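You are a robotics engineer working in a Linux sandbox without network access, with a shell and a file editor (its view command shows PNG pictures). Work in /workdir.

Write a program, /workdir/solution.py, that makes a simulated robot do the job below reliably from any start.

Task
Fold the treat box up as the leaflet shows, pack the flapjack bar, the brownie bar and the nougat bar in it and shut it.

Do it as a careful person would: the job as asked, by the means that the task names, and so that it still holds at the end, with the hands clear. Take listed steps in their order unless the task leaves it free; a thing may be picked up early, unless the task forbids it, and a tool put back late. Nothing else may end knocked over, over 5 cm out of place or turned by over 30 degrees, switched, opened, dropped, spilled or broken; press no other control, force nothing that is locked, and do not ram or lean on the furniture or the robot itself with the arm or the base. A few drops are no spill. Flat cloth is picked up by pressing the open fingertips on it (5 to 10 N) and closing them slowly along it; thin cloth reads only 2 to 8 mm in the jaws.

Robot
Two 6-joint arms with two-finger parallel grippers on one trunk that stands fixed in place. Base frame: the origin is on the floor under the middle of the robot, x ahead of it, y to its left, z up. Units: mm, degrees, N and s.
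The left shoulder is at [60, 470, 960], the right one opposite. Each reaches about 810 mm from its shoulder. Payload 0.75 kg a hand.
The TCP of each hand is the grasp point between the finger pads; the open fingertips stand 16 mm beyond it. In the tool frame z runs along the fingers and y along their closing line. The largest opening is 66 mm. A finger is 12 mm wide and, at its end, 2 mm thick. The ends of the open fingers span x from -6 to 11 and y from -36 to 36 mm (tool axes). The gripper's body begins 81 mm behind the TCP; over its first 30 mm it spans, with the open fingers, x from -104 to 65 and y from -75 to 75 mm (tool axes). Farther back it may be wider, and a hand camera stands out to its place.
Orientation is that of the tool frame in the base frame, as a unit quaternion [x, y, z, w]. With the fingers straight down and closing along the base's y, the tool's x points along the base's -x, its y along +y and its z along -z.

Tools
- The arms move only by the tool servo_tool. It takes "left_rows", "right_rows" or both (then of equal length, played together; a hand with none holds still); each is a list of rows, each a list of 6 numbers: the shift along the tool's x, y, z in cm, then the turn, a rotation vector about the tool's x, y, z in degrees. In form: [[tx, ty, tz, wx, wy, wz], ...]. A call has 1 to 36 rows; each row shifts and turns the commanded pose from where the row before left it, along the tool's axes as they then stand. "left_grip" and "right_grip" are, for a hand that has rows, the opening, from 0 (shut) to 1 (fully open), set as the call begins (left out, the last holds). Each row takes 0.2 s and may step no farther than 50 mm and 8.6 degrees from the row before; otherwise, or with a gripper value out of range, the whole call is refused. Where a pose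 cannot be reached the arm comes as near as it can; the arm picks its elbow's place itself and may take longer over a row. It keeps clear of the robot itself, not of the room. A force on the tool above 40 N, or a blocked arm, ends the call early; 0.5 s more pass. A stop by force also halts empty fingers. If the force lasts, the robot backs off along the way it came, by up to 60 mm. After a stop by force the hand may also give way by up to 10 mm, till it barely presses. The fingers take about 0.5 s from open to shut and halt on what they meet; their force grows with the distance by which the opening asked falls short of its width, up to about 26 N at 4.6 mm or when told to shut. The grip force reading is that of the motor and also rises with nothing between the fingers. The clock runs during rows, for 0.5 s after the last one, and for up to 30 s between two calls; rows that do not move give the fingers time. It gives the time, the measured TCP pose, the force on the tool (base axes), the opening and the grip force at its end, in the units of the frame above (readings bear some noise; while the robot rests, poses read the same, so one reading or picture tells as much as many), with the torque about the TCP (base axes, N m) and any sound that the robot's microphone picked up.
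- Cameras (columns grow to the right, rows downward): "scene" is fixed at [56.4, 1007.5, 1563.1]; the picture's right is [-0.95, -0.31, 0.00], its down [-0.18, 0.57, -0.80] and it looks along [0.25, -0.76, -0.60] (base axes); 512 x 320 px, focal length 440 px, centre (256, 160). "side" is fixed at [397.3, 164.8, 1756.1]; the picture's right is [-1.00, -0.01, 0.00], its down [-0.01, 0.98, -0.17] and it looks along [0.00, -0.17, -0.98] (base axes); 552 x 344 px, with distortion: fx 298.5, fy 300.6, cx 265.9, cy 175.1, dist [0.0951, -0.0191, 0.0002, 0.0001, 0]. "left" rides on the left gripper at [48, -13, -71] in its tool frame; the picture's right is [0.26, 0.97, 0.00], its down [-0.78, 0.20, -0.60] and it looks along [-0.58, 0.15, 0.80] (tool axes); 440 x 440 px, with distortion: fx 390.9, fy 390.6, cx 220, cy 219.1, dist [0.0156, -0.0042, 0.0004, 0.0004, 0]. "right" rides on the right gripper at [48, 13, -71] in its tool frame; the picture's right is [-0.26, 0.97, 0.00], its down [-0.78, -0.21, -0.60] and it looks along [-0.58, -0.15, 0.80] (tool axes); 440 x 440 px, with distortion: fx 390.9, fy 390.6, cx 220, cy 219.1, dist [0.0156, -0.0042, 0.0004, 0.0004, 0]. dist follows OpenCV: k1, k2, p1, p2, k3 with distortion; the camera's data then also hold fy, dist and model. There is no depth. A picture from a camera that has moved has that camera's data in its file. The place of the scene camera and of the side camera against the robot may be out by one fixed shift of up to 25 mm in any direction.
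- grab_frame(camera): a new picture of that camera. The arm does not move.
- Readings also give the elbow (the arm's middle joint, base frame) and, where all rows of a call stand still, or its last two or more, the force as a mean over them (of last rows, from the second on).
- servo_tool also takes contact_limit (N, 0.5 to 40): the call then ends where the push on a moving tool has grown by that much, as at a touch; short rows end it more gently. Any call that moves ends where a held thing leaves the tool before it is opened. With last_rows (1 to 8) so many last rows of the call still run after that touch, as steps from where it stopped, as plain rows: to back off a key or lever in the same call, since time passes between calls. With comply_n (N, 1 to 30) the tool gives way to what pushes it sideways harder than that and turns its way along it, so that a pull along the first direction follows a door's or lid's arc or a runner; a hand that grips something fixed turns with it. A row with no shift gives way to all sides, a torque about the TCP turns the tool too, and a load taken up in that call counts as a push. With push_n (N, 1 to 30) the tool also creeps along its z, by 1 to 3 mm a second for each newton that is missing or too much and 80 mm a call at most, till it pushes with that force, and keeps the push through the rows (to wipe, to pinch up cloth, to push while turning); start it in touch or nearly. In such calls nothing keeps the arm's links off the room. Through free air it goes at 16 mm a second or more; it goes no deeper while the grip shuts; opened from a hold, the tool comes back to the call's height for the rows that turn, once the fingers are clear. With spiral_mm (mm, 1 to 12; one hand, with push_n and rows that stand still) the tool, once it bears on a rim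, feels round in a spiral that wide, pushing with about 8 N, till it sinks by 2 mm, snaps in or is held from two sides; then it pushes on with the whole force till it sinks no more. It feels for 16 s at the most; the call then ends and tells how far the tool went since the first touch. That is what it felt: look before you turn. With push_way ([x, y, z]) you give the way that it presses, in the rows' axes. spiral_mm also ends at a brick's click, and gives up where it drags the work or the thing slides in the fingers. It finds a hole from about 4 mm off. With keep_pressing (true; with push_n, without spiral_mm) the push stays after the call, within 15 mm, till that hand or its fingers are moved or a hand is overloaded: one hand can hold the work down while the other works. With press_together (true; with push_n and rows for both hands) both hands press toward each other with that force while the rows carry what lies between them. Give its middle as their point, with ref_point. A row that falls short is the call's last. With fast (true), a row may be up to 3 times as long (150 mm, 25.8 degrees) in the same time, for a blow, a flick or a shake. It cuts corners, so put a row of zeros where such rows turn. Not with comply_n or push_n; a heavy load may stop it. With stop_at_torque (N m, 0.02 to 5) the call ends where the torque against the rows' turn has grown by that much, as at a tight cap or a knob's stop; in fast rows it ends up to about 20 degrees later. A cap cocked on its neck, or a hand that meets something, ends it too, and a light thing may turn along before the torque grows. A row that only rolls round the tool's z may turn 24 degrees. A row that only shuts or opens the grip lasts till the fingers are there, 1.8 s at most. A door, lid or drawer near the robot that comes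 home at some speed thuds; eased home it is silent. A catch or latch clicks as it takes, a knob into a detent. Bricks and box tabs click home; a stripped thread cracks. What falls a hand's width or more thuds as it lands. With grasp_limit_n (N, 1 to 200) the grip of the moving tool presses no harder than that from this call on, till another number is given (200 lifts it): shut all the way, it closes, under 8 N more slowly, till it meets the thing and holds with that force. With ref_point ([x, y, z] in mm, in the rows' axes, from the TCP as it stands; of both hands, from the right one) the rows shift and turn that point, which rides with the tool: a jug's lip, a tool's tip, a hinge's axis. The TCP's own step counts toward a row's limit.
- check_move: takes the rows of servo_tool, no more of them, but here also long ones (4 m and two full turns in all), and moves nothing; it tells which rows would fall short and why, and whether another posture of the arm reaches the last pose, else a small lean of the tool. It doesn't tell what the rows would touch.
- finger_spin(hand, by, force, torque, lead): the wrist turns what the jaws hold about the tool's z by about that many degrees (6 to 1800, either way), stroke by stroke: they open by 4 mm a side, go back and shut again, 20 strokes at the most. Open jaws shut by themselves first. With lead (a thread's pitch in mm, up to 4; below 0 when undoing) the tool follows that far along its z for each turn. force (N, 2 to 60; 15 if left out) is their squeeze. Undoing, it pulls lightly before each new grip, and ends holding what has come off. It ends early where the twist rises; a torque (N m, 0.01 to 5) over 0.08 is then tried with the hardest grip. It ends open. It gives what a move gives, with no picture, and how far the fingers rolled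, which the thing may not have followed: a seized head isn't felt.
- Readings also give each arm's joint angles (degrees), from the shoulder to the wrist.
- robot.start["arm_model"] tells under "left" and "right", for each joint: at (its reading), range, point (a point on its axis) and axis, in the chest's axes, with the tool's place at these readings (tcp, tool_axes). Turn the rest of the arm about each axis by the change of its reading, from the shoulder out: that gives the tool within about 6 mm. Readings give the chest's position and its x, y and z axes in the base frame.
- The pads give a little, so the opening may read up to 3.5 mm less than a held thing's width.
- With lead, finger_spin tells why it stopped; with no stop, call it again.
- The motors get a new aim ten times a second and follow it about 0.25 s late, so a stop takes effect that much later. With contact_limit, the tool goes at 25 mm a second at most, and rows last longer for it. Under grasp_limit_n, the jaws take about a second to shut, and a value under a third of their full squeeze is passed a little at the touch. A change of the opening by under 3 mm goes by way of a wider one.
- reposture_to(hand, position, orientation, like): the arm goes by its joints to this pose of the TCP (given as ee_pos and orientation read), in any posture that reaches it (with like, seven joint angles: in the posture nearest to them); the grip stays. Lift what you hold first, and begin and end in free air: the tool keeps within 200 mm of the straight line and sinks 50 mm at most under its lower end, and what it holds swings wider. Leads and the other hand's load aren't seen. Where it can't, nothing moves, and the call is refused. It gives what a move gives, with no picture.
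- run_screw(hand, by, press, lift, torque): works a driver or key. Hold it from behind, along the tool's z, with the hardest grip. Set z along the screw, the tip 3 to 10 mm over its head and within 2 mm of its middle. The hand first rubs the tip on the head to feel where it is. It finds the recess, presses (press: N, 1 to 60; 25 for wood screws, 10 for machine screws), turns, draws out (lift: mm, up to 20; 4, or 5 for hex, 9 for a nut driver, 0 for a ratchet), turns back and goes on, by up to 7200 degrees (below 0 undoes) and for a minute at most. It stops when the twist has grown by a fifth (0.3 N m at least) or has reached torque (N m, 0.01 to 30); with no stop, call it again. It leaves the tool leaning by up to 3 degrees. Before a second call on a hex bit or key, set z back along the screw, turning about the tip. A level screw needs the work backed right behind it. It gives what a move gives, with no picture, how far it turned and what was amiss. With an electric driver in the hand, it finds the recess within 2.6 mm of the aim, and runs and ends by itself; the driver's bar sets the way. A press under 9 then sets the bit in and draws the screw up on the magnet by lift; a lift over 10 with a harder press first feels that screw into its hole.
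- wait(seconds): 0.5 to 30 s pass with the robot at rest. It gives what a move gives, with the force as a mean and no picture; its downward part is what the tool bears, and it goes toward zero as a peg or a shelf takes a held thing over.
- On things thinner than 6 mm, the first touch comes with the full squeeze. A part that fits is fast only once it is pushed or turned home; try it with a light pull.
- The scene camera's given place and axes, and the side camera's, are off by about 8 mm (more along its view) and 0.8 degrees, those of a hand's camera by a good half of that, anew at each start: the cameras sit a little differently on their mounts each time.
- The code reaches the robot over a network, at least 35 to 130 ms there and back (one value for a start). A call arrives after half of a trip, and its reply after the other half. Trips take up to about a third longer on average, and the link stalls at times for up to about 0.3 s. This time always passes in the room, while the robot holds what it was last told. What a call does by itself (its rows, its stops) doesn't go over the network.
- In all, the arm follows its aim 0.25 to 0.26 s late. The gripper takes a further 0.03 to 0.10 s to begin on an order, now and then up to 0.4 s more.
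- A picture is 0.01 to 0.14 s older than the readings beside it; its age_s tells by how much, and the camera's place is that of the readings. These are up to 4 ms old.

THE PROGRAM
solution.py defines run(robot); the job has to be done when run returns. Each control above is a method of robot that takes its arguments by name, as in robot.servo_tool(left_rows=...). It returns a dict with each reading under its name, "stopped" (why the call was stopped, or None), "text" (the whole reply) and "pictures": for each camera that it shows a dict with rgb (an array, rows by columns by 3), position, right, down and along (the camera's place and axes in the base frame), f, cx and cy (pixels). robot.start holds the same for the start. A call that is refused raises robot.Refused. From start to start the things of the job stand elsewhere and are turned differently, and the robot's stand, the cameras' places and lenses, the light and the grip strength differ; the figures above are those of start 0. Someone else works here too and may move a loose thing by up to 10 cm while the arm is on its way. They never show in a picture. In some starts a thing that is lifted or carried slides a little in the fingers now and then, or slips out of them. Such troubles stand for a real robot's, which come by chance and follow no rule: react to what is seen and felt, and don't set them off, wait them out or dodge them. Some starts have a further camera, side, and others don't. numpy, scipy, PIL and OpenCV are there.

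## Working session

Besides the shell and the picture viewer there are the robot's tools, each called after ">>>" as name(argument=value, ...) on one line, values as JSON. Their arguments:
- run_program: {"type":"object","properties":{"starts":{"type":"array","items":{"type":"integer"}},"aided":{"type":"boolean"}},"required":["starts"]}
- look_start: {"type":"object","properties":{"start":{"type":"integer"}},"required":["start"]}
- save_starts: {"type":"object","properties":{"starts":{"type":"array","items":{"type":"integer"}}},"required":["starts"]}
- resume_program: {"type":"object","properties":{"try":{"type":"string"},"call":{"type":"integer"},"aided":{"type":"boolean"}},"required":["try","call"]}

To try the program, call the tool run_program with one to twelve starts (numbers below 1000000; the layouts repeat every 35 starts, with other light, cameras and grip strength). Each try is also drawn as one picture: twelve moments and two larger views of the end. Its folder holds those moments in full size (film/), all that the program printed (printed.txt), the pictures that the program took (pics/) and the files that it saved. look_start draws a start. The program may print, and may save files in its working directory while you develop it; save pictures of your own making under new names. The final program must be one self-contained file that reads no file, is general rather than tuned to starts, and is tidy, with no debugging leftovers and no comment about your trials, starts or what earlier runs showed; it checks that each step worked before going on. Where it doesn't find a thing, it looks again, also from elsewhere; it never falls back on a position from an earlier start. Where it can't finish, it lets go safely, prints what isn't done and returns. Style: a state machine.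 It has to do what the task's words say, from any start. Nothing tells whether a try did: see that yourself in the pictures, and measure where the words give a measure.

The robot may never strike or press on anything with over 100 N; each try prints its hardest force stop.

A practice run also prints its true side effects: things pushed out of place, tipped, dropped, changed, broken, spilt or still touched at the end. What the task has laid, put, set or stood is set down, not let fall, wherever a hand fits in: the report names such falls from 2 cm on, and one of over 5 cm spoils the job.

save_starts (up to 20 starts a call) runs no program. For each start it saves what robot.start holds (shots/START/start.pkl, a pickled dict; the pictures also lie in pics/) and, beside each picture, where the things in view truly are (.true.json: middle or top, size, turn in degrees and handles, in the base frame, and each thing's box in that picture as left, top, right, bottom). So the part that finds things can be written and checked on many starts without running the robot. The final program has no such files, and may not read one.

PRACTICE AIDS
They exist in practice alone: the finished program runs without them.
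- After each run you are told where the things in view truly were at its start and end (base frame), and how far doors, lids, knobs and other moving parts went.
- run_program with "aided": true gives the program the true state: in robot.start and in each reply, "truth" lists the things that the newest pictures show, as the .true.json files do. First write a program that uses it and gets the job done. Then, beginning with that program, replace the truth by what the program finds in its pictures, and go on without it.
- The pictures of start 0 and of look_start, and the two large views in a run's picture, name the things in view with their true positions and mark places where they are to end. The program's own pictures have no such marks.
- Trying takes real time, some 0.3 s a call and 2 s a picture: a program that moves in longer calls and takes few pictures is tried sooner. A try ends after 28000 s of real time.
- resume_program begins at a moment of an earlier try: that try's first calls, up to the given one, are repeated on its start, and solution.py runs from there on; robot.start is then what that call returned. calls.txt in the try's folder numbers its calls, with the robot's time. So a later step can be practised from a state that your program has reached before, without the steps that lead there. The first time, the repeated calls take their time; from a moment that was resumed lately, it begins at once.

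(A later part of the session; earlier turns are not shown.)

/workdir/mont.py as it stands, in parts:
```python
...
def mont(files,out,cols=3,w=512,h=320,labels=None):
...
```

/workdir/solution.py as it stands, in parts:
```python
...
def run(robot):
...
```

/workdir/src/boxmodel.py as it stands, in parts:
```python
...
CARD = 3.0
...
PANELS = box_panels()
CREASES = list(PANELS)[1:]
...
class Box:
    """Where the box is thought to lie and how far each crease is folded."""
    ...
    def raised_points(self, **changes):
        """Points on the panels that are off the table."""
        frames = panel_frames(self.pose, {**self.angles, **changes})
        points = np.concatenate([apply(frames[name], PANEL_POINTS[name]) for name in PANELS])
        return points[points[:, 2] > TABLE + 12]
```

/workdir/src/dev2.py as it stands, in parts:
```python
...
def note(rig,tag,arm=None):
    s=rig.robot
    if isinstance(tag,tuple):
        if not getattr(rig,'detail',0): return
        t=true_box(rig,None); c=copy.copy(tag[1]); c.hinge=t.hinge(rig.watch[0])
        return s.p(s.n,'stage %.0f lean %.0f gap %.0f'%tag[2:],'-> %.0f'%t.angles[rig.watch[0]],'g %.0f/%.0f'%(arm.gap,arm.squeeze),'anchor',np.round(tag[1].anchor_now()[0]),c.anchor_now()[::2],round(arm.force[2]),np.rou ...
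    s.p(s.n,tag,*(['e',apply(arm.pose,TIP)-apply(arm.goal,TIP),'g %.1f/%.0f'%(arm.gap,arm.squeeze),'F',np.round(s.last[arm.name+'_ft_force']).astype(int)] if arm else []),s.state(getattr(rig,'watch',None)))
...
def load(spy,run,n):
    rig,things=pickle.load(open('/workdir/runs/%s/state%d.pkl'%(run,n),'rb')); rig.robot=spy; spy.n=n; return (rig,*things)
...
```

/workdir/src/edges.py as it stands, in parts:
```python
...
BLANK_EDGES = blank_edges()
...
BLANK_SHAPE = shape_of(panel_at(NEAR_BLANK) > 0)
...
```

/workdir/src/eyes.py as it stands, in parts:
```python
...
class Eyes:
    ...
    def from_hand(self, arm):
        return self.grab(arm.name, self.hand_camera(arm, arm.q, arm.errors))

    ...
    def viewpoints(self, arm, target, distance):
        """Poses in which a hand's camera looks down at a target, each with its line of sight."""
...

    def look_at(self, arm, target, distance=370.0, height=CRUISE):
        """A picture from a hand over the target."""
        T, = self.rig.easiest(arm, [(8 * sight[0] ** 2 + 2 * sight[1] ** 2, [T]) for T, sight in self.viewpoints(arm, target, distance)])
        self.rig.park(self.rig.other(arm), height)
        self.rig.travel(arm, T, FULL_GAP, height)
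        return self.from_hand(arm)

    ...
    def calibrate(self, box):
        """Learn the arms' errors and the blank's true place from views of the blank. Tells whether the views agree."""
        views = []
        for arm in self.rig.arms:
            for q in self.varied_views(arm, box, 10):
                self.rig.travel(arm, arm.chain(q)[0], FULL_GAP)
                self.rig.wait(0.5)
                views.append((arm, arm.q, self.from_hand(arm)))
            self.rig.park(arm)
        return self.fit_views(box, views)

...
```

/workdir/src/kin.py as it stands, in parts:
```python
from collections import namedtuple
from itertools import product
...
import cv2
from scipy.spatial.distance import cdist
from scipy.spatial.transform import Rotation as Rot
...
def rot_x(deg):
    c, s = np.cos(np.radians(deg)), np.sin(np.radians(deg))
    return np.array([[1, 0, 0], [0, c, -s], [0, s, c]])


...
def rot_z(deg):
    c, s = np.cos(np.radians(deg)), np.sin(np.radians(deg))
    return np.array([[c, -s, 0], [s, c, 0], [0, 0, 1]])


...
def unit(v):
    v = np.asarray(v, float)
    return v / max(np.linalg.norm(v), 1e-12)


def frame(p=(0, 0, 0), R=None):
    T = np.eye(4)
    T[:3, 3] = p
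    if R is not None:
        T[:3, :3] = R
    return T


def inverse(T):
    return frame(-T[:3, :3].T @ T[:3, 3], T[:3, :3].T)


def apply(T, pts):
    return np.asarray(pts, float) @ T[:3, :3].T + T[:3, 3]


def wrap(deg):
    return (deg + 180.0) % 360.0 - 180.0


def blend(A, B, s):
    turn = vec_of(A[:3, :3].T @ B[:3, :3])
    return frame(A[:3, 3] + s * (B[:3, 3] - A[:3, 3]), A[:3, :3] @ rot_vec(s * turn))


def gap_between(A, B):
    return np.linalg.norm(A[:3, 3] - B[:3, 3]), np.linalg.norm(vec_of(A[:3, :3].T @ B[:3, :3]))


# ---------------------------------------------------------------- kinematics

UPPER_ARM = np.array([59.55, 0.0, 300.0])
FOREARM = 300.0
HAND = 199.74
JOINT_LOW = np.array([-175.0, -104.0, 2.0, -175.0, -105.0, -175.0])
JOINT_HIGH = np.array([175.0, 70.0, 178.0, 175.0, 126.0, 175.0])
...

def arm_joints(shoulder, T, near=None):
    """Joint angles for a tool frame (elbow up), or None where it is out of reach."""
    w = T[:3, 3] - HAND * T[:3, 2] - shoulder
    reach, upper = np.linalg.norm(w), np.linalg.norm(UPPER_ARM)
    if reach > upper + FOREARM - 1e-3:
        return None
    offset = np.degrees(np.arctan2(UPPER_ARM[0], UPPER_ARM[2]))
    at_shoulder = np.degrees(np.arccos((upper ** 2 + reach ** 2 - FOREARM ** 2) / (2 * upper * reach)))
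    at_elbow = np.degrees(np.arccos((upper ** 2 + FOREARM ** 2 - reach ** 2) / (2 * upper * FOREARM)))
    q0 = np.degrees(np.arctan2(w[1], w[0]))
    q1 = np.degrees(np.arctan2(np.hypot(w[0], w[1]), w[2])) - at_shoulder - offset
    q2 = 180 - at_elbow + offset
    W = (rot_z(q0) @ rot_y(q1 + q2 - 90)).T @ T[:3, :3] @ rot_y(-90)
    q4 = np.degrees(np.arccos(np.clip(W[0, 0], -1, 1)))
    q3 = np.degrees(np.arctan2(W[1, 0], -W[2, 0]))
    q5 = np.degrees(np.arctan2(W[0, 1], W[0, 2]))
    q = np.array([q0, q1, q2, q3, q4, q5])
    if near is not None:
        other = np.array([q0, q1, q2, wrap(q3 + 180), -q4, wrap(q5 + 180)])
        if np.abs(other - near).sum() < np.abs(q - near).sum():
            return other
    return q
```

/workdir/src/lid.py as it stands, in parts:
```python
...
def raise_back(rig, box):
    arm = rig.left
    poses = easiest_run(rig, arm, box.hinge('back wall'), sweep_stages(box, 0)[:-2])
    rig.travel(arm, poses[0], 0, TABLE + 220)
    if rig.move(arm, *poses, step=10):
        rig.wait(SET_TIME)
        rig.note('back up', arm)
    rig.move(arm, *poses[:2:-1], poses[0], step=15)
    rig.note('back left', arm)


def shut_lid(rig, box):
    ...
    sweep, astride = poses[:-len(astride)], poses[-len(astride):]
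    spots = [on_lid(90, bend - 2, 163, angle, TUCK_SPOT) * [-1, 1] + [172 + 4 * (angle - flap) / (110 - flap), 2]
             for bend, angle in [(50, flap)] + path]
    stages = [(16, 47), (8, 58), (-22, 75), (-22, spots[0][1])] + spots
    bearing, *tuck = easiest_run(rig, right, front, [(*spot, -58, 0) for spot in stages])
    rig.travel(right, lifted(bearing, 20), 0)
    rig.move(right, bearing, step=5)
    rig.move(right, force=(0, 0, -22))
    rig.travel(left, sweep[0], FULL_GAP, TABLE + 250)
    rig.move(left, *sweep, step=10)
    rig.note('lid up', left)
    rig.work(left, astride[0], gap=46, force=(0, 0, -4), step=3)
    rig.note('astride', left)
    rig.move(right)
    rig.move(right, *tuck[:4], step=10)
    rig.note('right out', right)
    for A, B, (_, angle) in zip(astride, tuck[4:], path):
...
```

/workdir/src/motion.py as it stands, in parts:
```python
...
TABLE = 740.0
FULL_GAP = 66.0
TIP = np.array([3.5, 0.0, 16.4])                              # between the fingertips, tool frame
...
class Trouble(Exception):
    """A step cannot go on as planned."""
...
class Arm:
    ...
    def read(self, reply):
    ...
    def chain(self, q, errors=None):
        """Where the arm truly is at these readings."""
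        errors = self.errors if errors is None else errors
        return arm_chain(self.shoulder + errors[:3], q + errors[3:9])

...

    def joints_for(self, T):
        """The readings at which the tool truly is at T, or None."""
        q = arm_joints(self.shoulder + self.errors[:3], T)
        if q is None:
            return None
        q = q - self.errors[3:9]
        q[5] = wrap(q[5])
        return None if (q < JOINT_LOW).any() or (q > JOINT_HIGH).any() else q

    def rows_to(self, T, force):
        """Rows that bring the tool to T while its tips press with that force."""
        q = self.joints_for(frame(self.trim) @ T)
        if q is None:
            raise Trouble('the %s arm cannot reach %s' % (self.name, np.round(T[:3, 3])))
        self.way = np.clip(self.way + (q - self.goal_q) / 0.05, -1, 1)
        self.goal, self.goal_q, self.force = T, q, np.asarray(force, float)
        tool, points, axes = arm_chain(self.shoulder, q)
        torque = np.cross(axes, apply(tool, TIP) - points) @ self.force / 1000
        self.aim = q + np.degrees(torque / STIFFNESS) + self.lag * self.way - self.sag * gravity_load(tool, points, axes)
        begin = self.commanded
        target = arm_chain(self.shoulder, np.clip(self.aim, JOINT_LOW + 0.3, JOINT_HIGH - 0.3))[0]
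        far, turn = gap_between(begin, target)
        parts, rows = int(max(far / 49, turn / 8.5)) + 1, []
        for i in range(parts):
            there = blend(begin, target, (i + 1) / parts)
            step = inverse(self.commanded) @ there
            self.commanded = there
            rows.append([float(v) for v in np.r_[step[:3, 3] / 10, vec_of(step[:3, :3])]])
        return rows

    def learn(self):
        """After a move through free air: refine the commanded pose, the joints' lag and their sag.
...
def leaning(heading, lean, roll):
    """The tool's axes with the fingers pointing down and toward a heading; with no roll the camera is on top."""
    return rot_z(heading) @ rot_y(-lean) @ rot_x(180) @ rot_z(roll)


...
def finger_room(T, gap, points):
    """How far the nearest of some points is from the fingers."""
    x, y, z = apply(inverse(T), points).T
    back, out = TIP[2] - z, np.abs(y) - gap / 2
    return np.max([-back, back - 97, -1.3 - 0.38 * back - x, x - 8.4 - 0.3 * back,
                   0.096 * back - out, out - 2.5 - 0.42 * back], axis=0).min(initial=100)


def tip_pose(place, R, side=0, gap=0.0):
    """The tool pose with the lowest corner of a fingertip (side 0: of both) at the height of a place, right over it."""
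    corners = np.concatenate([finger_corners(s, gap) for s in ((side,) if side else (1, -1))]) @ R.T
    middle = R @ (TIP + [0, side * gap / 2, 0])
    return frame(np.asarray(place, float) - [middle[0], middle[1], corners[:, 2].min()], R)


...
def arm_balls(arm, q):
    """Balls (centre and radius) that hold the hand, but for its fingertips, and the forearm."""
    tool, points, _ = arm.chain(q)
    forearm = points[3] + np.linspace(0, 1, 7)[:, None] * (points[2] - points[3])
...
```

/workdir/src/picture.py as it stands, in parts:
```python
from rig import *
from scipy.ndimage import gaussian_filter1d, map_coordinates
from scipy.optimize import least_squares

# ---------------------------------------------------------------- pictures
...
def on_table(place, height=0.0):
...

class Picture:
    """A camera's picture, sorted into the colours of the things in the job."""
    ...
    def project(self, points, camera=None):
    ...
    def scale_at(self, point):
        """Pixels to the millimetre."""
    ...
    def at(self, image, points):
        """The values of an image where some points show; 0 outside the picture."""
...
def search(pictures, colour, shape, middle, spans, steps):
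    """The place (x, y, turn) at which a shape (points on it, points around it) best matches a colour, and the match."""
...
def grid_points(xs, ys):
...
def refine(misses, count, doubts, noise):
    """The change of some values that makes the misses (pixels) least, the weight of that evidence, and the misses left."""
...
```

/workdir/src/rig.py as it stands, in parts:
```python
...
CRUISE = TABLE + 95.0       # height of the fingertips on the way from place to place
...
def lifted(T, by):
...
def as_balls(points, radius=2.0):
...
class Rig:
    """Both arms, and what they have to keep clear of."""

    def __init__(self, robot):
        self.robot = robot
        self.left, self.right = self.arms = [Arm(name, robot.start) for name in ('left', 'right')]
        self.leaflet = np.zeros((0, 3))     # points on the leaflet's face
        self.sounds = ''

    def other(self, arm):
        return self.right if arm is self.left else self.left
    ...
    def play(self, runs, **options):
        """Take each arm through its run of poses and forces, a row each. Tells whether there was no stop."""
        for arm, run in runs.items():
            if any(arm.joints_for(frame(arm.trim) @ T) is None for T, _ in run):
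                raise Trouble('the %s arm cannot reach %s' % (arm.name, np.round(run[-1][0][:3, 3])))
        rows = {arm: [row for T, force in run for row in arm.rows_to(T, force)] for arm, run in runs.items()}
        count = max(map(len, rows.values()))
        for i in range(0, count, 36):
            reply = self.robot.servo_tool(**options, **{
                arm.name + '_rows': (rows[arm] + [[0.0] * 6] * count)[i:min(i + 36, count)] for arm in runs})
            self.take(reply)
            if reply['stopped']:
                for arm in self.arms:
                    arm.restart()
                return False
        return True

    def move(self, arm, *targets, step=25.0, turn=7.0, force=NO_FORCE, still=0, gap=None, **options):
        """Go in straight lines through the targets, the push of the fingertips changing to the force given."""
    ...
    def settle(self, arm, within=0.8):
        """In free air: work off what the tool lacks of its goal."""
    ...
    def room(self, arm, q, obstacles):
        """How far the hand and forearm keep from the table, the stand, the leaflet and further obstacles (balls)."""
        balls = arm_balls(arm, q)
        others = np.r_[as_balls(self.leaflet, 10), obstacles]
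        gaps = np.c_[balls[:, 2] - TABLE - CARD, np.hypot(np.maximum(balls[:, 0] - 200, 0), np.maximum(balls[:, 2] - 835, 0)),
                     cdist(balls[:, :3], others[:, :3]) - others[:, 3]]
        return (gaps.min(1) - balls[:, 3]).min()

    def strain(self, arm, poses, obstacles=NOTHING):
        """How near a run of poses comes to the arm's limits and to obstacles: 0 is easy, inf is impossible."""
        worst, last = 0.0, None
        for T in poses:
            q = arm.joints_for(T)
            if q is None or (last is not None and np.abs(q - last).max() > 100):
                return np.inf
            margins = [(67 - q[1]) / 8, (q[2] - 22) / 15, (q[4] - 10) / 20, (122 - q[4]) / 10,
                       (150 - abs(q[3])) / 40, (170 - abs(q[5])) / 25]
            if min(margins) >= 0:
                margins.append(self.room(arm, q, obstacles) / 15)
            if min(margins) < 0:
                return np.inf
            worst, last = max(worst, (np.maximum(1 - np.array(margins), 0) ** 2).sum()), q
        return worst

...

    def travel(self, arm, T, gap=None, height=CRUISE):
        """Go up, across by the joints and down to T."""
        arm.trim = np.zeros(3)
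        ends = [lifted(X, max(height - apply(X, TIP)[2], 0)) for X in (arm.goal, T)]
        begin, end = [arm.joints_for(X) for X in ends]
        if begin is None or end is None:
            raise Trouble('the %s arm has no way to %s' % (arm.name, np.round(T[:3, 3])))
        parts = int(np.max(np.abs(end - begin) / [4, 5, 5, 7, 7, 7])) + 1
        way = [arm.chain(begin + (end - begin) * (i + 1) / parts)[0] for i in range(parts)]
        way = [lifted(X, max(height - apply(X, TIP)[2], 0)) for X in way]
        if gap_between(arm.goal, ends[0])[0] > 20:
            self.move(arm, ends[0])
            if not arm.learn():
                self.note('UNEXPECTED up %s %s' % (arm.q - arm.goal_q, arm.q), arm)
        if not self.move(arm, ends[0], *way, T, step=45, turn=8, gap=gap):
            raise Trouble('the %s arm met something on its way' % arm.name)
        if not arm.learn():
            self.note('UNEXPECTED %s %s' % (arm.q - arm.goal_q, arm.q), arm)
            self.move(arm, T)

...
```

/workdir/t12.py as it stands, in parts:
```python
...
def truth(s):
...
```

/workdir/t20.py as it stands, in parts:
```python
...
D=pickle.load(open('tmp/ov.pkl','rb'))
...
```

View /workdir/tmp/a.png

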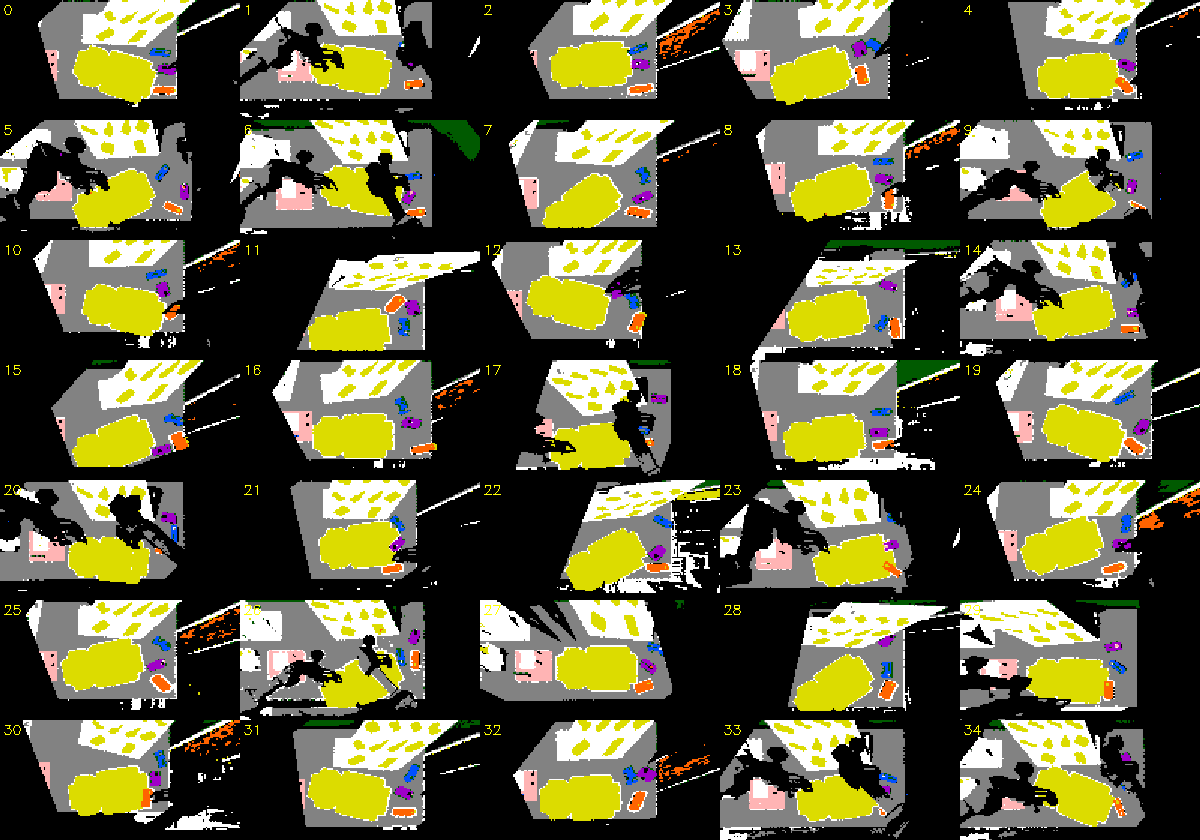

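```bash
cd /workdir && cp -r src tmp/src_060 && python3 - <<'E'
import re
def sub(f,a,b,n=1):
    s=open(f).read(); assert a in s,(f,a); open(f,'w').write(s.replace(a,b) if n==0 else s.replace(a,b,n))
sub('src/kin.py','from collections import namedtuple','from collections import Counter, namedtuple')
sub('src/kin.py','from scipy.spatial.distance','from scipy.ndimage import gaussian_filter1d, map_coordinates, maximum_filter1d\nfrom scipy.spatial import ConvexHull, cKDTree\nfrom scipy.spatial.distance')
sub('src/picture.py','from scipy.ndimage import gaussian_filter1d, map_coordinates\nfrom scipy.optimize import least_squares\n','')
sub('src/kin.py','''

# ---------------------------------------------------------------- kinematics''','''

def inset(corners, points):
    """How far points lie inside the convex figure around some corners, in the plane."""
    sides = ConvexHull(corners[:, :2], qhull_options='QJ').equations
    return -(points[..., :2] @ sides[:, :2].T + sides[:, 2]).max(-1)


# ---------------------------------------------------------------- kinematics''')
f='src/rig.py'
sub(f,'''    def __init__(self, robot):
        self.robot = robot
''','''    def __init__(self, robot, box, bars):
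        self.robot, self.box, self.bars = robot, box, bars
''')
sub(f,'''        self.sounds = \'\'

''','''        self.clutter = np.zeros((0, 3))     # points over things that are no part of the job
        self.sounds, self.slipped = \'\', False

    def things(self, but=None):
        """Points on all that lies on the table beside the box."""
        return np.concatenate([self.leaflet, self.clutter] + [bar.points for bar in self.bars if bar.place is not None and bar is not but])

''')
sub(f,'''        """How far the hand and forearm keep from the table, the stand, the leaflet and further obstacles (balls)."""
        balls = arm_balls(arm, q)
        others = np.r_[as_balls(self.leaflet, 10), obstacles]
''','''        """How far the hand and forearm keep from the table, the stand and some obstacles (balls)."""
        balls = arm_balls(arm, q)
''')
sub(f,'cdist(balls[:, :3], others[:, :3]) - others[:, 3]]','cdist(balls[:, :3], obstacles[:, :3]) - obstacles[:, 3]]')
sub(f,'''        worst, last = 0.0, None
''','''        worst, last, obstacles = 0.0, None, np.r_[as_balls(self.things(), 8), obstacles]
''')
s=open(f).read(); i=s.index('    def travel(')
open(f,'w').write(s[:i]+'''    def aloft(self, poses):
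        """The poses, lifted so that the hand is over whatever stands near it."""
        card, raised = self.box.raised_points(), []
        for T in poses:
            hand = apply(T, [TIP, [0, 0, -60], [0, 0, -130]])
            near = cdist(card[:, :2], hand[:, :2]).min(1) < 95
            raised.append(lifted(T, max(card[near, 2].max(initial=CRUISE - 35) + 35 - hand[0, 2], 0)))
        return raised

    def travel(self, arm, T, gap=None):
        """Go up, across by the joints and down to T."""
        arm.trim = np.zeros(3)
        ends = self.aloft([arm.goal, T])
        begin, end = [arm.joints_for(X, nearest=True) for X in ends]
        parts = int(np.max(np.abs(end - begin) / [4, 5, 5, 7, 7, 7])) + 1
        way = self.aloft([arm.chain(q)[0] for q in np.linspace(begin, end, parts + 1)])
        way = [arm.chain(arm.joints_for(X, nearest=True))[0] for X in way]
        if gap_between(arm.goal, way[0])[0] > 20:
            self.move(arm, way[0])
            self.expect(arm)
        if not self.move(arm, *way, T, step=45, turn=8, gap=gap):
            raise Trouble('the %s arm met something on its way' % arm.name)
        if not self.expect(arm):
            self.move(arm, T)

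    def expect(self, arm):
        good = arm.learn()
        good or self.note('UNEXPECTED %s %s' % (arm.q - arm.goal_q, arm.q), arm)
        return good

    def park(self, *arms):
        for arm in arms:
            rest = arm.chain(np.array([-12 * np.sign(arm.shoulder[1]), 5, 85, 0, 75, 0]))[0]
            if gap_between(arm.goal, rest)[0] > 30:
                self.travel(arm, rest, FULL_GAP)
''')
sub(f,'''        for arm, run in runs.items():
            if any(arm.joints_for(frame(arm.trim) @ T) is None for T, _ in run):
                raise Trouble('the %s arm cannot reach %s' % (arm.name, np.round(run[-1][0][:3, 3])))
''','''        for arm, run in runs.items():
            if any(gap_between(arm.chain(arm.joints_for(T, nearest=True))[0], T)[0] > 15 for T, _ in run):
                raise Trouble('the %s arm cannot reach %s' % (arm.name, np.round(run[-1][0][:3, 3])))
''')
f='src/kin.py'
s=open(f).read(); i=s.index('def arm_joints(')
s=s.replace('''def arm_joints(shoulder, T, near=None):
    """Joint angles for a tool frame (elbow up), or None where it is out of reach."""''','''def arm_joints(shoulder, T):
    """Joint angles for a tool frame, with the elbow up. Toward what is out of reach the arm is straight."""''')
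s=s.replace('''    reach, upper = np.linalg.norm(w), np.linalg.norm(UPPER_ARM)
    if reach > upper + FOREARM - 1e-3:
        return None
''','''    upper = np.linalg.norm(UPPER_ARM)
    reach = np.clip(np.linalg.norm(w), 20, upper + FOREARM - 1e-3)
''')
s=s[:s.index('    q = np.array([q0, q1')]+'    return np.array([q0, q1, q2, q3, q4, q5])\n'
s=s.replace('JOINT_LOW = np.array([-175.0, -104.0, 2.0,','JOINT_LOW = np.array([-175.0, -104.0, 15.0,')
open(f,'w').write(s)
f='src/motion.py'
s=open(f).read(); i=s.index('    def joints_for('); j=s.index('        self.way = np.clip')
s=s[:i]+'''    def joints_for(self, T, nearest=False):
        """The readings at which the tool truly is at T. Where there are none: None, or the nearest."""
        q = wrap(arm_joints(self.shoulder + self.errors[:3], T) - self.errors[3:9])
        within = np.clip(q, JOINT_LOW, JOINT_HIGH)
        return within if nearest or (within == q).all() else None

    def rows_to(self, T, force):
        """Rows that bring the tool to T while its tips press with that force."""
        q = self.joints_for(frame(self.trim) @ T, nearest=True)
'''+s[j:]
open(f,'w').write(s)
f='src/eyes.py'
sub(f,'distance=370.0, height=CRUISE):','distance=370.0):')
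sub(f,'self.rig.other(arm), height)','self.rig.other(arm))')
sub(f,'FULL_GAP, height)','FULL_GAP)')
sub(f,'''for T, sight in self.viewpoints(arm, target, distance)])''','''for T, sight in self.viewpoints(arm, target, distance)],
                              as_balls(self.rig.box.raised_points(), 30))''')
f='src/lid.py'
sub(f,', 0, TABLE + 220)',', 0)'); sub(f,', FULL_GAP, TABLE + 250)',', FULL_GAP)')
E
cat > src/bars.py <<'E'
from lid import *

# ---------------------------------------------------------------- the bars

GENTLE = 4.5                # N of grip that leave no dent
HOVER = frame([45, 0, -90])  # from a grip to where the hand's camera sees the bar between the fingers


class Bar:
    """A bar in its wrapper, with x along it. Its slot is its place in the box, its floor what it lies on."""

    def __init__(self, name, colour, size, slot):
        self.name, self.colour, self.slot, self.place, self.floor = name, colour, slot, None, 0.0
        self.length, self.width, self.height = size
        self.corners = np.array(list(product((-0.5, 0.5), (-0.5, 0.5), (0, 1)))) * size
        self.top = grid_points(np.linspace(-0.5, 0.5, 7), (-0.5, 0, 0.5)) * size + [0, 0, self.height]
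        face = grid_points(np.linspace(-0.48, 0.48, 8), np.linspace(-0.46, 0.46, 4)) * size
        around = grid_points(np.linspace(-0.5, 0.5, 10), np.linspace(-0.5, 0.5, 6)) * np.add(size, 22)
        around = around[(abs(around[:, 0]) > self.length / 2) | (abs(around[:, 1]) > self.width / 2)]
        self.shape = np.r_[face, face + [0, 0, self.height]], np.r_[around, around + [0, 0, self.height]]

    @property
    def points(self):
        return apply(on_table(self.place, self.floor), self.top)

    def find_in(self, pictures, near=(480, -20, 0), spans=(260, 440, 90)):
        """Look for the wrapper's colour. Tells whether it was found."""
        place, match = search(pictures, self.colour, self.shape, near, spans, (20, 20, 22.5))
        self.report = match
        if match > 0.45:
            self.place = place
        return match > 0.45

    def fit_to(self, picture):
        """Find the exact place by the wrapper's outline in a near picture. Tells whether it fits."""
        if not self.find_in([picture], self.place, (120, 120, 90)):
            return False
        shown = cv2.medianBlur(np.uint8(picture.colours[self.colour]), 3)
        covered = cv2.morphologyEx(np.uint8(picture.black > shown), cv2.MORPH_OPEN, np.ones((9, 9)))
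        covered = cv2.dilate(covered, np.ones((11, 11)), borderValue=1)
        rim = np.concatenate(cv2.findContours(shown, cv2.RETR_EXTERNAL, cv2.CHAIN_APPROX_NONE)[0])[:, 0]

        def misses(change):
            return inset(picture.project(apply(on_table(self.place + change[:3], self.floor), self.corners)), rim) - change[3]

        scale = picture.scale_at(self.points.mean(0))
        rim = rim[misses(np.zeros(4)) > -9 * scale]
        rim = rim[(inset(rim, rim) < 2) & (covered[rim[:, 1], rim[:, 0]] == 0)]
        for noise in (6, 2, 1):
            change, _, left = refine(misses, 4, (10, 10, 10, 0.1), noise * scale)
            self.place = self.place + change[:3]
        self.report = (self.report, np.sum(np.abs(left) < 1.5 * scale) / scale / (self.length + self.width), change[3])
        return np.sum(np.abs(left) < 1.5 * scale) > 0.6 * scale * (self.length + self.width)

    def grip(self, place, floor, flip, lean, tilt):
        """The tool pose that holds the bar at a place, leaning along it and tilted across it."""
        R = rot_z(place[2]) @ rot_x(tilt) @ leaning(flip, lean, 0)
        ahead = 5 * np.tan(np.radians(lean)) * np.cos(np.radians(flip))
        return tip_pose(apply(on_table(place, floor), [ahead, 0, 6 - abs(tilt) / 8]), R, 0, self.width)


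def the_bars():
    return [Bar('flapjack bar', 'orange', (115, 42, 20), -57), Bar('nougat bar', 'blue', (105, 36, 19), 60),
            Bar('brownie bar', 'purple', (90, 48, 21), 3)]


def grips_at(rig, bar, place, floor=0.0, best_tilt=0.0):
    """The grips (cost, lean, pose) that the right hand can take of a bar at a place."""
    arm, card, grips = rig.right, rig.box.raised_points(), []
    for flip, lean in product((0, 180), (0, 15, -15, 28, -28, 40, -40)):
        for tilt in (0, 8, -8, 15, -15)[:1 if floor else 5]:
            T = bar.grip(place, floor, flip, lean, best_tilt + tilt)
            cost = rig.strain(arm, [T, lifted(T, 50), T @ HOVER], as_balls(card)) + (lean / 70) ** 2 + (tilt / 13) ** 2
            if cost < np.inf:
                cramped = max(2 - finger_room(T, bar.width + 8, np.r_[card, rig.things(bar)]), 0)
                grips.append((cost + (cramped / 4) ** 2, lean, T))
    return grips


def carrying_way(rig, bar, A, B, turn, pull):
    """Poses that take a bar from one grip to another, low and level, on a way that bends toward the shoulder."""
    a, b = A[:3, 3], B[:3, 3]
    bend = pull * unit((rig.right.shoulder - (a + b) / 2) * [1, 1, 0])
    shares = np.linspace(0, 1, int(max(np.linalg.norm(b - a) / 22 + pull / 15, abs(turn) / 6)) + 3)
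    way = [frame(a + s * (b - a) + 4 * s * (1 - s) * bend, rot_z(s * turn) @ blend(A, frame(R=rot_z(-turn)) @ B, s)[:3, :3])
           for s in shares]
    others, held = np.r_[rig.box.raised_points(), rig.things(bar)], apply(inverse(A), bar.points)
    tops = [others[cdist(others[:, :2], apply(T, held)[:, :2]).min(1) < 22, 2].max(initial=TABLE + 12) for T in way]
    return [lifted(T, top - TABLE + 11) for T, top in zip(way, maximum_filter1d(tops, 3))] if max(tops) < TABLE + 75 else None


def plan_carry(rig, bar, ends):
    """The easiest run of poses from a grip of the bar where it lies to one of some grips, or None."""
    arm, best, least = rig.right, None, np.inf
    pairs = [(first + last + gap_between(arm.goal, A)[1] / 600, A, B)
             for first, lean, A in grips_at(rig, bar, bar.place, bar.floor) for last, same, B in ends if lean == same]
    for cost, A, B in sorted(pairs, key=lambda pair: pair[0])[:12]:
        turn = wrap(np.degrees(np.arctan2(B[1, 1], B[0, 1]) - np.arctan2(A[1, 1], A[0, 1])))
        for by, pull in product((turn, turn - 360 * np.sign(turn)), (0, 70, 140)):
            effort = cost + abs(by) / 500 + pull / 500
            way = effort < least and carrying_way(rig, bar, A, B, by, pull)
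            effort += rig.strain(arm, way, as_balls(rig.box.raised_points())) / 2 if way else np.inf
            if effort < least:
                best, least = [A, *way, B], effort
    return best


def carry_bar(rig, eyes, bar, ends):
    """Pick a bar up and lay it down in one of some grips. Tells whether it was then seen there."""
    arm = rig.right
    for offset, gap in ((HOVER, FULL_GAP), (frame([0, 0, -38]), FULL_GAP), (None, bar.width + 14)):
        grip, *way, end = plan_carry(rig, bar, ends) or (None, None)
        if grip is None:
            raise Trouble('the right hand finds no way to carry the ' + bar.name)
        if offset is HOVER or gap_between(arm.goal, grip)[1] > 25:
            rig.travel(arm, grip @ HOVER, FULL_GAP)
        rig.move(arm, grip @ (frame([0, 0, -30]) if offset is None else offset), gap=gap)
        if offset is not None and not bar.fit_to(eyes.from_hand(arm)):
            rig.note(('bar', bar, 'unseen'))
            return False
        rig.note(('bar', bar, 'aim'))
    rig.settle(arm)
    held = rig.move(arm, grip, step=8) and rig.move(arm, gap=0, grasp_limit_n=GENTLE, still=7)
    rig.note(('bar', bar, 'gripped'), arm)
    for poses, step in ((way[:1], 10), (way[1:], 30)):
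        held = held and abs(arm.gap - bar.width) < 6 and rig.move(arm, *poses, step=step)
        arm.trim = np.zeros(3)
        rig.note(('bar', bar, 'carried'), arm)
    if abs(arm.gap - bar.width) < 6:
        if held:
            rig.settle(arm)
        rig.move(arm, lifted(end, 1.5) if held else lifted(arm.goal, grip[2, 3] - arm.goal[2, 3]), step=8)
    laid = arm.goal @ inverse(grip) @ on_table(bar.place)
    bar.place = np.r_[laid[:2, 3], np.degrees(np.arctan2(laid[1, 0], laid[0, 0]))]
    rig.note(('bar', bar, 'down'), arm)
    rig.move(arm, gap=bar.width + 7, grasp_limit_n=200, still=2)
    rig.move(arm, arm.goal @ frame([0, 0, -20]), arm.goal @ frame([0, 0, -65]), step=10)
    rig.move(arm, arm.goal @ frame([0, 0, 65]) @ HOVER, gap=FULL_GAP)
    return bar.fit_to(eyes.from_hand(arm)) and held
E
cat > src/worktop.py <<'E'
from bars import *

# ---------------------------------------------------------------- room on the table

PINCH_REACH = 570.0         # from the right shoulder to the front crease
CELLS = (grid_points(np.arange(150, 800, 10), np.arange(-600, 800, 10)) + [0, 0, TABLE]).reshape(65, -1, 3)
BLANK_POINTS = np.r_[BLANK_EDGES[::3, 2:5], BLANK_SHAPE[0]]
FINGER_SPOTS = np.array([[x, y, 0] for x in (-15, 15) for y in (-205, -220, 345)])
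PRESSED_SPOTS = np.array([[-100, -86, 0], [100, -86, 0], [-100, 297, 0], [100, 297, 0], [0, -170, 0]])


def patch_of(pictures, *colours):
    """The cells of the table in the largest patch of some colours."""
    shown = np.any([picture.at(picture.colours[colour], CELLS) for picture in pictures for colour in colours], 0)
    count, patches = cv2.connectedComponents(cv2.morphologyEx(np.uint8(shown), cv2.MORPH_OPEN, np.ones((3, 3))))
    return CELLS[patches == 1 + np.argmax([np.sum(patches == i + 1) for i in range(count)])]


def short_of(room, wanted, least):
    """What it costs to have less room than wanted."""
    return (np.maximum(wanted - room, 0) / (wanted - least)) ** 2 + np.maximum(least - room, 0)


class Worktop:
    """The table's extent, and the place on it where the box is folded."""

    def __init__(self, rig, pictures):
        self.rig = rig
        pad = patch_of(pictures, 'pink')
        if len(pad) > 12:
            rig.clutter = CELLS[::2, ::2][inset(pad, CELLS[::2, ::2]) > -10] + [0, 0, 15]
        self.extent = np.r_[patch_of(pictures, 'table'), rig.things(), apply(rig.box.pose, PANELS['base'].outline / 2)]
        fixed = cKDTree(np.r_[rig.leaflet, rig.clutter][:, :2])
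        options = []
        for x, short, turn in product(range(375, 446, 10), range(0, 61, 10), (0, 5, -5)):
            place = np.array([x, np.sqrt(PINCH_REACH ** 2 - (x - 60) ** 2) - 387 - short, turn])
            room = fixed.query(apply(on_table(place), np.r_[BLANK_POINTS, FINGER_SPOTS])[:, :2])[0].min()
            support = inset(self.extent, apply(on_table(place), PRESSED_SPOTS)).min()
            options.append((short_of(room, 20, 4) + short_of(support, 20, 0) + abs(x - 395) / 100 + short / 100 + abs(turn) / 20, place))
        self.place = min(options, key=lambda option: option[0])[1]

    def room_beside_blank(self, points):
        """How far points are from the blank as it slides to its place and is folded there."""
        begin, end = self.rig.box.pose, on_table(self.place)
        way = np.concatenate([apply(blend(begin, end, s), BLANK_POINTS) for s in np.linspace(0, 1, 12)])
        return np.minimum(cKDTree(way[:, :2]).query(points[..., :2])[0] + 5,
                          cKDTree(apply(end, np.r_[BLANK_POINTS, FINGER_SPOTS])[:, :2]).query(points[..., :2])[0])

    def free_places(self, bar):
        """Places where a bar is out of the way and in reach, the best first."""
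        places = np.array(list(product(range(280, 700, 14), range(-420, 80, 14), range(0, 180, 15))), float)
        turned = {turn: bar.top @ rot_z(turn).T for turn in set(places[:, 2])}
        points = np.array([turned[turn][:, :2] for turn in places[:, 2]]) + places[:, None, :2]
        far = np.linalg.norm(places[:, :2] - self.rig.right.shoulder[:2], axis=1)
        cost = (short_of(self.room_beside_blank(points).min(1), 45, 20) + short_of(inset(self.extent, points).min(1), 30, -5)
                + short_of(cKDTree(self.rig.things(bar)[:, :2]).query(points)[0].min(1), 35, 20)
                + short_of(-far, -500, -700) + short_of(far, 380, 300) + np.linalg.norm(places[:, :2] - bar.place[:2], axis=1) / 1500)
        self.report = np.sort(cost)[0]
        return places[[i for i in cost.argsort()[:25] if cost[i] < 6]]
E
cat > t21.py <<'E'
from t20 import *
from worktop import *
import types
Rig.note=lambda *a:None
ims=[]
def P(p): return np.int32(np.c_[(500-p[:,1])/4,(780-p[:,0])/4])
for s in (list(map(int,sys.argv[1:])) or range(35)):
    t0=time.time()
    box=Box(); box.place=D[s][0]; bars=the_bars(); T=truth(s)
    rig=Rig(types.SimpleNamespace(start=pickle.load(open(f'shots/{s}/start.pkl','rb'))),box,bars); rig.leaflet=D[s][2]
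    for b in bars: b.place=np.r_[T[b.name]['centre'][:2],T[b.name]['yaw']]
    w=Worktop(rig,[Picture(*D[s][1][0])]); o=[]
    im=np.zeros((150,240,3),np.uint8); cv2.fillConvexPoly(im,cv2.convexHull(P(w.extent)),(90,90,90))
    for p in P(np.r_[rig.leaflet,rig.clutter]): cv2.circle(im,tuple(p.tolist()),1,(255,255,255))
    for pn in PANELS.values(): cv2.fillPoly(im,[P(apply(on_table(w.place),pn.outline))],(0,160,160))
    for pn in PANELS.values(): cv2.polylines(im,[P(apply(box.pose,pn.outline))],True,(0,255,255))
    col=dict(orange=(0,100,255),purple=(255,0,200),blue=(255,120,0))
    for b in bars: cv2.polylines(im,[cv2.convexHull(P(b.points))],True,col[b.colour])
    for k in range(6):
        way=sorted([b for b in bars if w.room_beside_blank(b.points).min()<15],key=lambda b:-b.place[0])
        if not way: break
        b=way[0]
        for i,pl in enumerate(w.free_places(b)):
            if plan_carry(rig,b,grips_at(rig,b,pl)): b.place=pl; o.append('%s#%d/%.1f'%(b.name[0],i,w.report)); break
        else: o.append('NOPLACE %s %.1f'%(b.name[0],w.report)); break
    for b in bars: cv2.fillConvexPoly(im,cv2.convexHull(P(b.points)),col[b.colour])
    box.place=w.place; box.angles={k:90. for k in CREASES}; box.angles.update({'back wall':41,'lid':5,'lid flap':58})
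    for b in bars:
        pl=np.r_[apply(box.pose,[b.slot,8,0])[:2],box.place[2]+90]
        g=grips_at(rig,b,b.place); e=grips_at(rig,b,pl,CARD,-b.slot/10)
        r=plan_carry(rig,b,e); o.append('%.1f+%.1f%s'%(min([x[0] for x in g]+[99]),min([x[0] for x in e]+[99]),'' if r else ' NOPACK')); b.place=pl; b.floor=3
    print(s,np.int32(w.place),*o,'%.0fs'%(time.time()-t0)); ims.append(im)
mont(ims,'tmp/a.png',5,240,150,sys.argv[1:] or [str(s) for s in range(35)])
E
python3 t21.py
```

```text
0 [395  74   0] b#0/0.3 f#0/0.7 0.2+0.8 0.0+3.4 0.0+0.2 1s
1 [395  54   0] 0.0+0.5 0.5+1.3 0.0+0.2 0s
2 [395  74   0] n#0/0.2 b#0/0.1 f#0/0.8 0.2+0.8 0.0+3.4 0.0+0.2 2s
3 [405  66   0] b#0/0.9 f#0/1.2 0.4+0.7 0.2+3.4 0.0+0.2 1s
4 [395  74   0] b#0/0.1 f#0/0.8 0.0+0.8 1.3+3.4 NOPACK 0.0+0.2 1s
5 [435  42   0] n#0/0.0 0.0+0.6 0.0+5.2 0.0+0.2 1s
6 [395  54   0] 0.0+0.5 0.0+1.3 0.0+0.2 0s
7 [395  74   0] b#0/0.1 f#0/0.5 0.0+0.8 0.0+3.4 0.0+0.2 1s
8 [415  58   0] b#0/0.0 0.0+0.7 0.7+3.5 0.0+0.2 1s
9 [445  33   0] 0.0+0.6 1.4+5.3 NOPACK 0.0+0.2 0s
10 [445  33   5] b#0/0.1 0.0+0.6 99.0+5.9 NOPACK 0.0+0.3 1s
11 [405  46  -5] f#0/0.3 n#0/1.6 0.0+0.5 0.0+1.1 0.0+0.2 1s
12 [395  74   0] b#0/0.8 n#0/4.1 NOPLACE f 16.4 0.0+0.8 0.0+3.4 1.7+0.2 1s
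13 [395  74   0] n#0/0.1 0.0+0.8 0.0+3.4 0.0+0.2 1s
14 [425  50   0] 0.0+0.6 0.6+5.2 NOPACK 0.0+0.2 1s
15 [405  66   0] b#0/0.4 0.0+0.7 0.0+3.4 0.0+0.2 1s
16 [445  33   0] n#0/0.1 b#0/0.0 0.0+0.6 0.0+5.3 0.0+0.2 1s
17 [435  -7  -5] n#0/0.4 NOPLACE f 16.0 0.0+0.4 0.0+0.6 0.4+0.0 1s
18 [395  74   0] b#0/0.1 f#0/0.7 0.6+0.8 0.0+3.4 0.0+0.2 1s
19 [395  54   0] 0.0+0.5 99.0+1.3 NOPACK 0.0+0.2 0s
20 [445  33   0] NOPLACE f 7.6 0.0+0.6 0.0+5.3 0.5+0.2 1s
21 [395  74   0] n#0/0.1 b#0/0.2 f#1/0.9 2.0+0.8 0.0+3.4 0.0+0.2 1s
22 [445 -26  -5] b#0/0.1 f#0/0.9 0.0+0.1 0.0+0.5 0.0+0.0 1s
23 [415  58   0] b#0/0.0 f#0/1.4 0.0+0.7 0.0+3.5 0.0+0.2 1s
24 [395  74   0] b#0/0.1 f#0/0.2 0.0+0.8 0.1+3.4 0.0+0.2 1s
25 [395  74   0] b#0/0.1 f#0/0.1 0.0+0.8 0.2+3.4 0.0+0.2 1s
26 [445  33   5] n#0/0.6 0.0+0.6 0.1+5.9 0.2+0.3 1s
27 [395  64   0] f#0/0.1 0.0+0.5 0.0+1.6 0.0+0.2 1s
28 [395  74   0] 0.0+0.8 0.0+3.4 1.1+0.2 0s
29 [435  42   0] b#0/0.1 n#0/0.1 f#0/0.8 2.2+0.6 0.0+5.2 0.0+0.2 1s
30 [425  50   0] b#0/2.4 NOPLACE f 15.8 1.4+0.6 0.2+5.2 NOPACK 0.9+0.2 NOPACK 1s
31 [395  74   0] b#0/0.0 f#0/0.2 0.0+0.8 0.0+3.4 0.0+0.2 1s
32 [435  42   0] b#0/0.1 n#0/0.2 f#2/0.8 2.2+0.6 0.0+5.2 0.0+0.2 1s
33 [395  74   0] b#0/0.0 0.0+0.8 0.0+3.4 0.0+0.2 1s
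34 [405  66   0] f#1/1.5 0.2+0.7 0.0+3.4 1.8+0.2 NOPACK 1s
```

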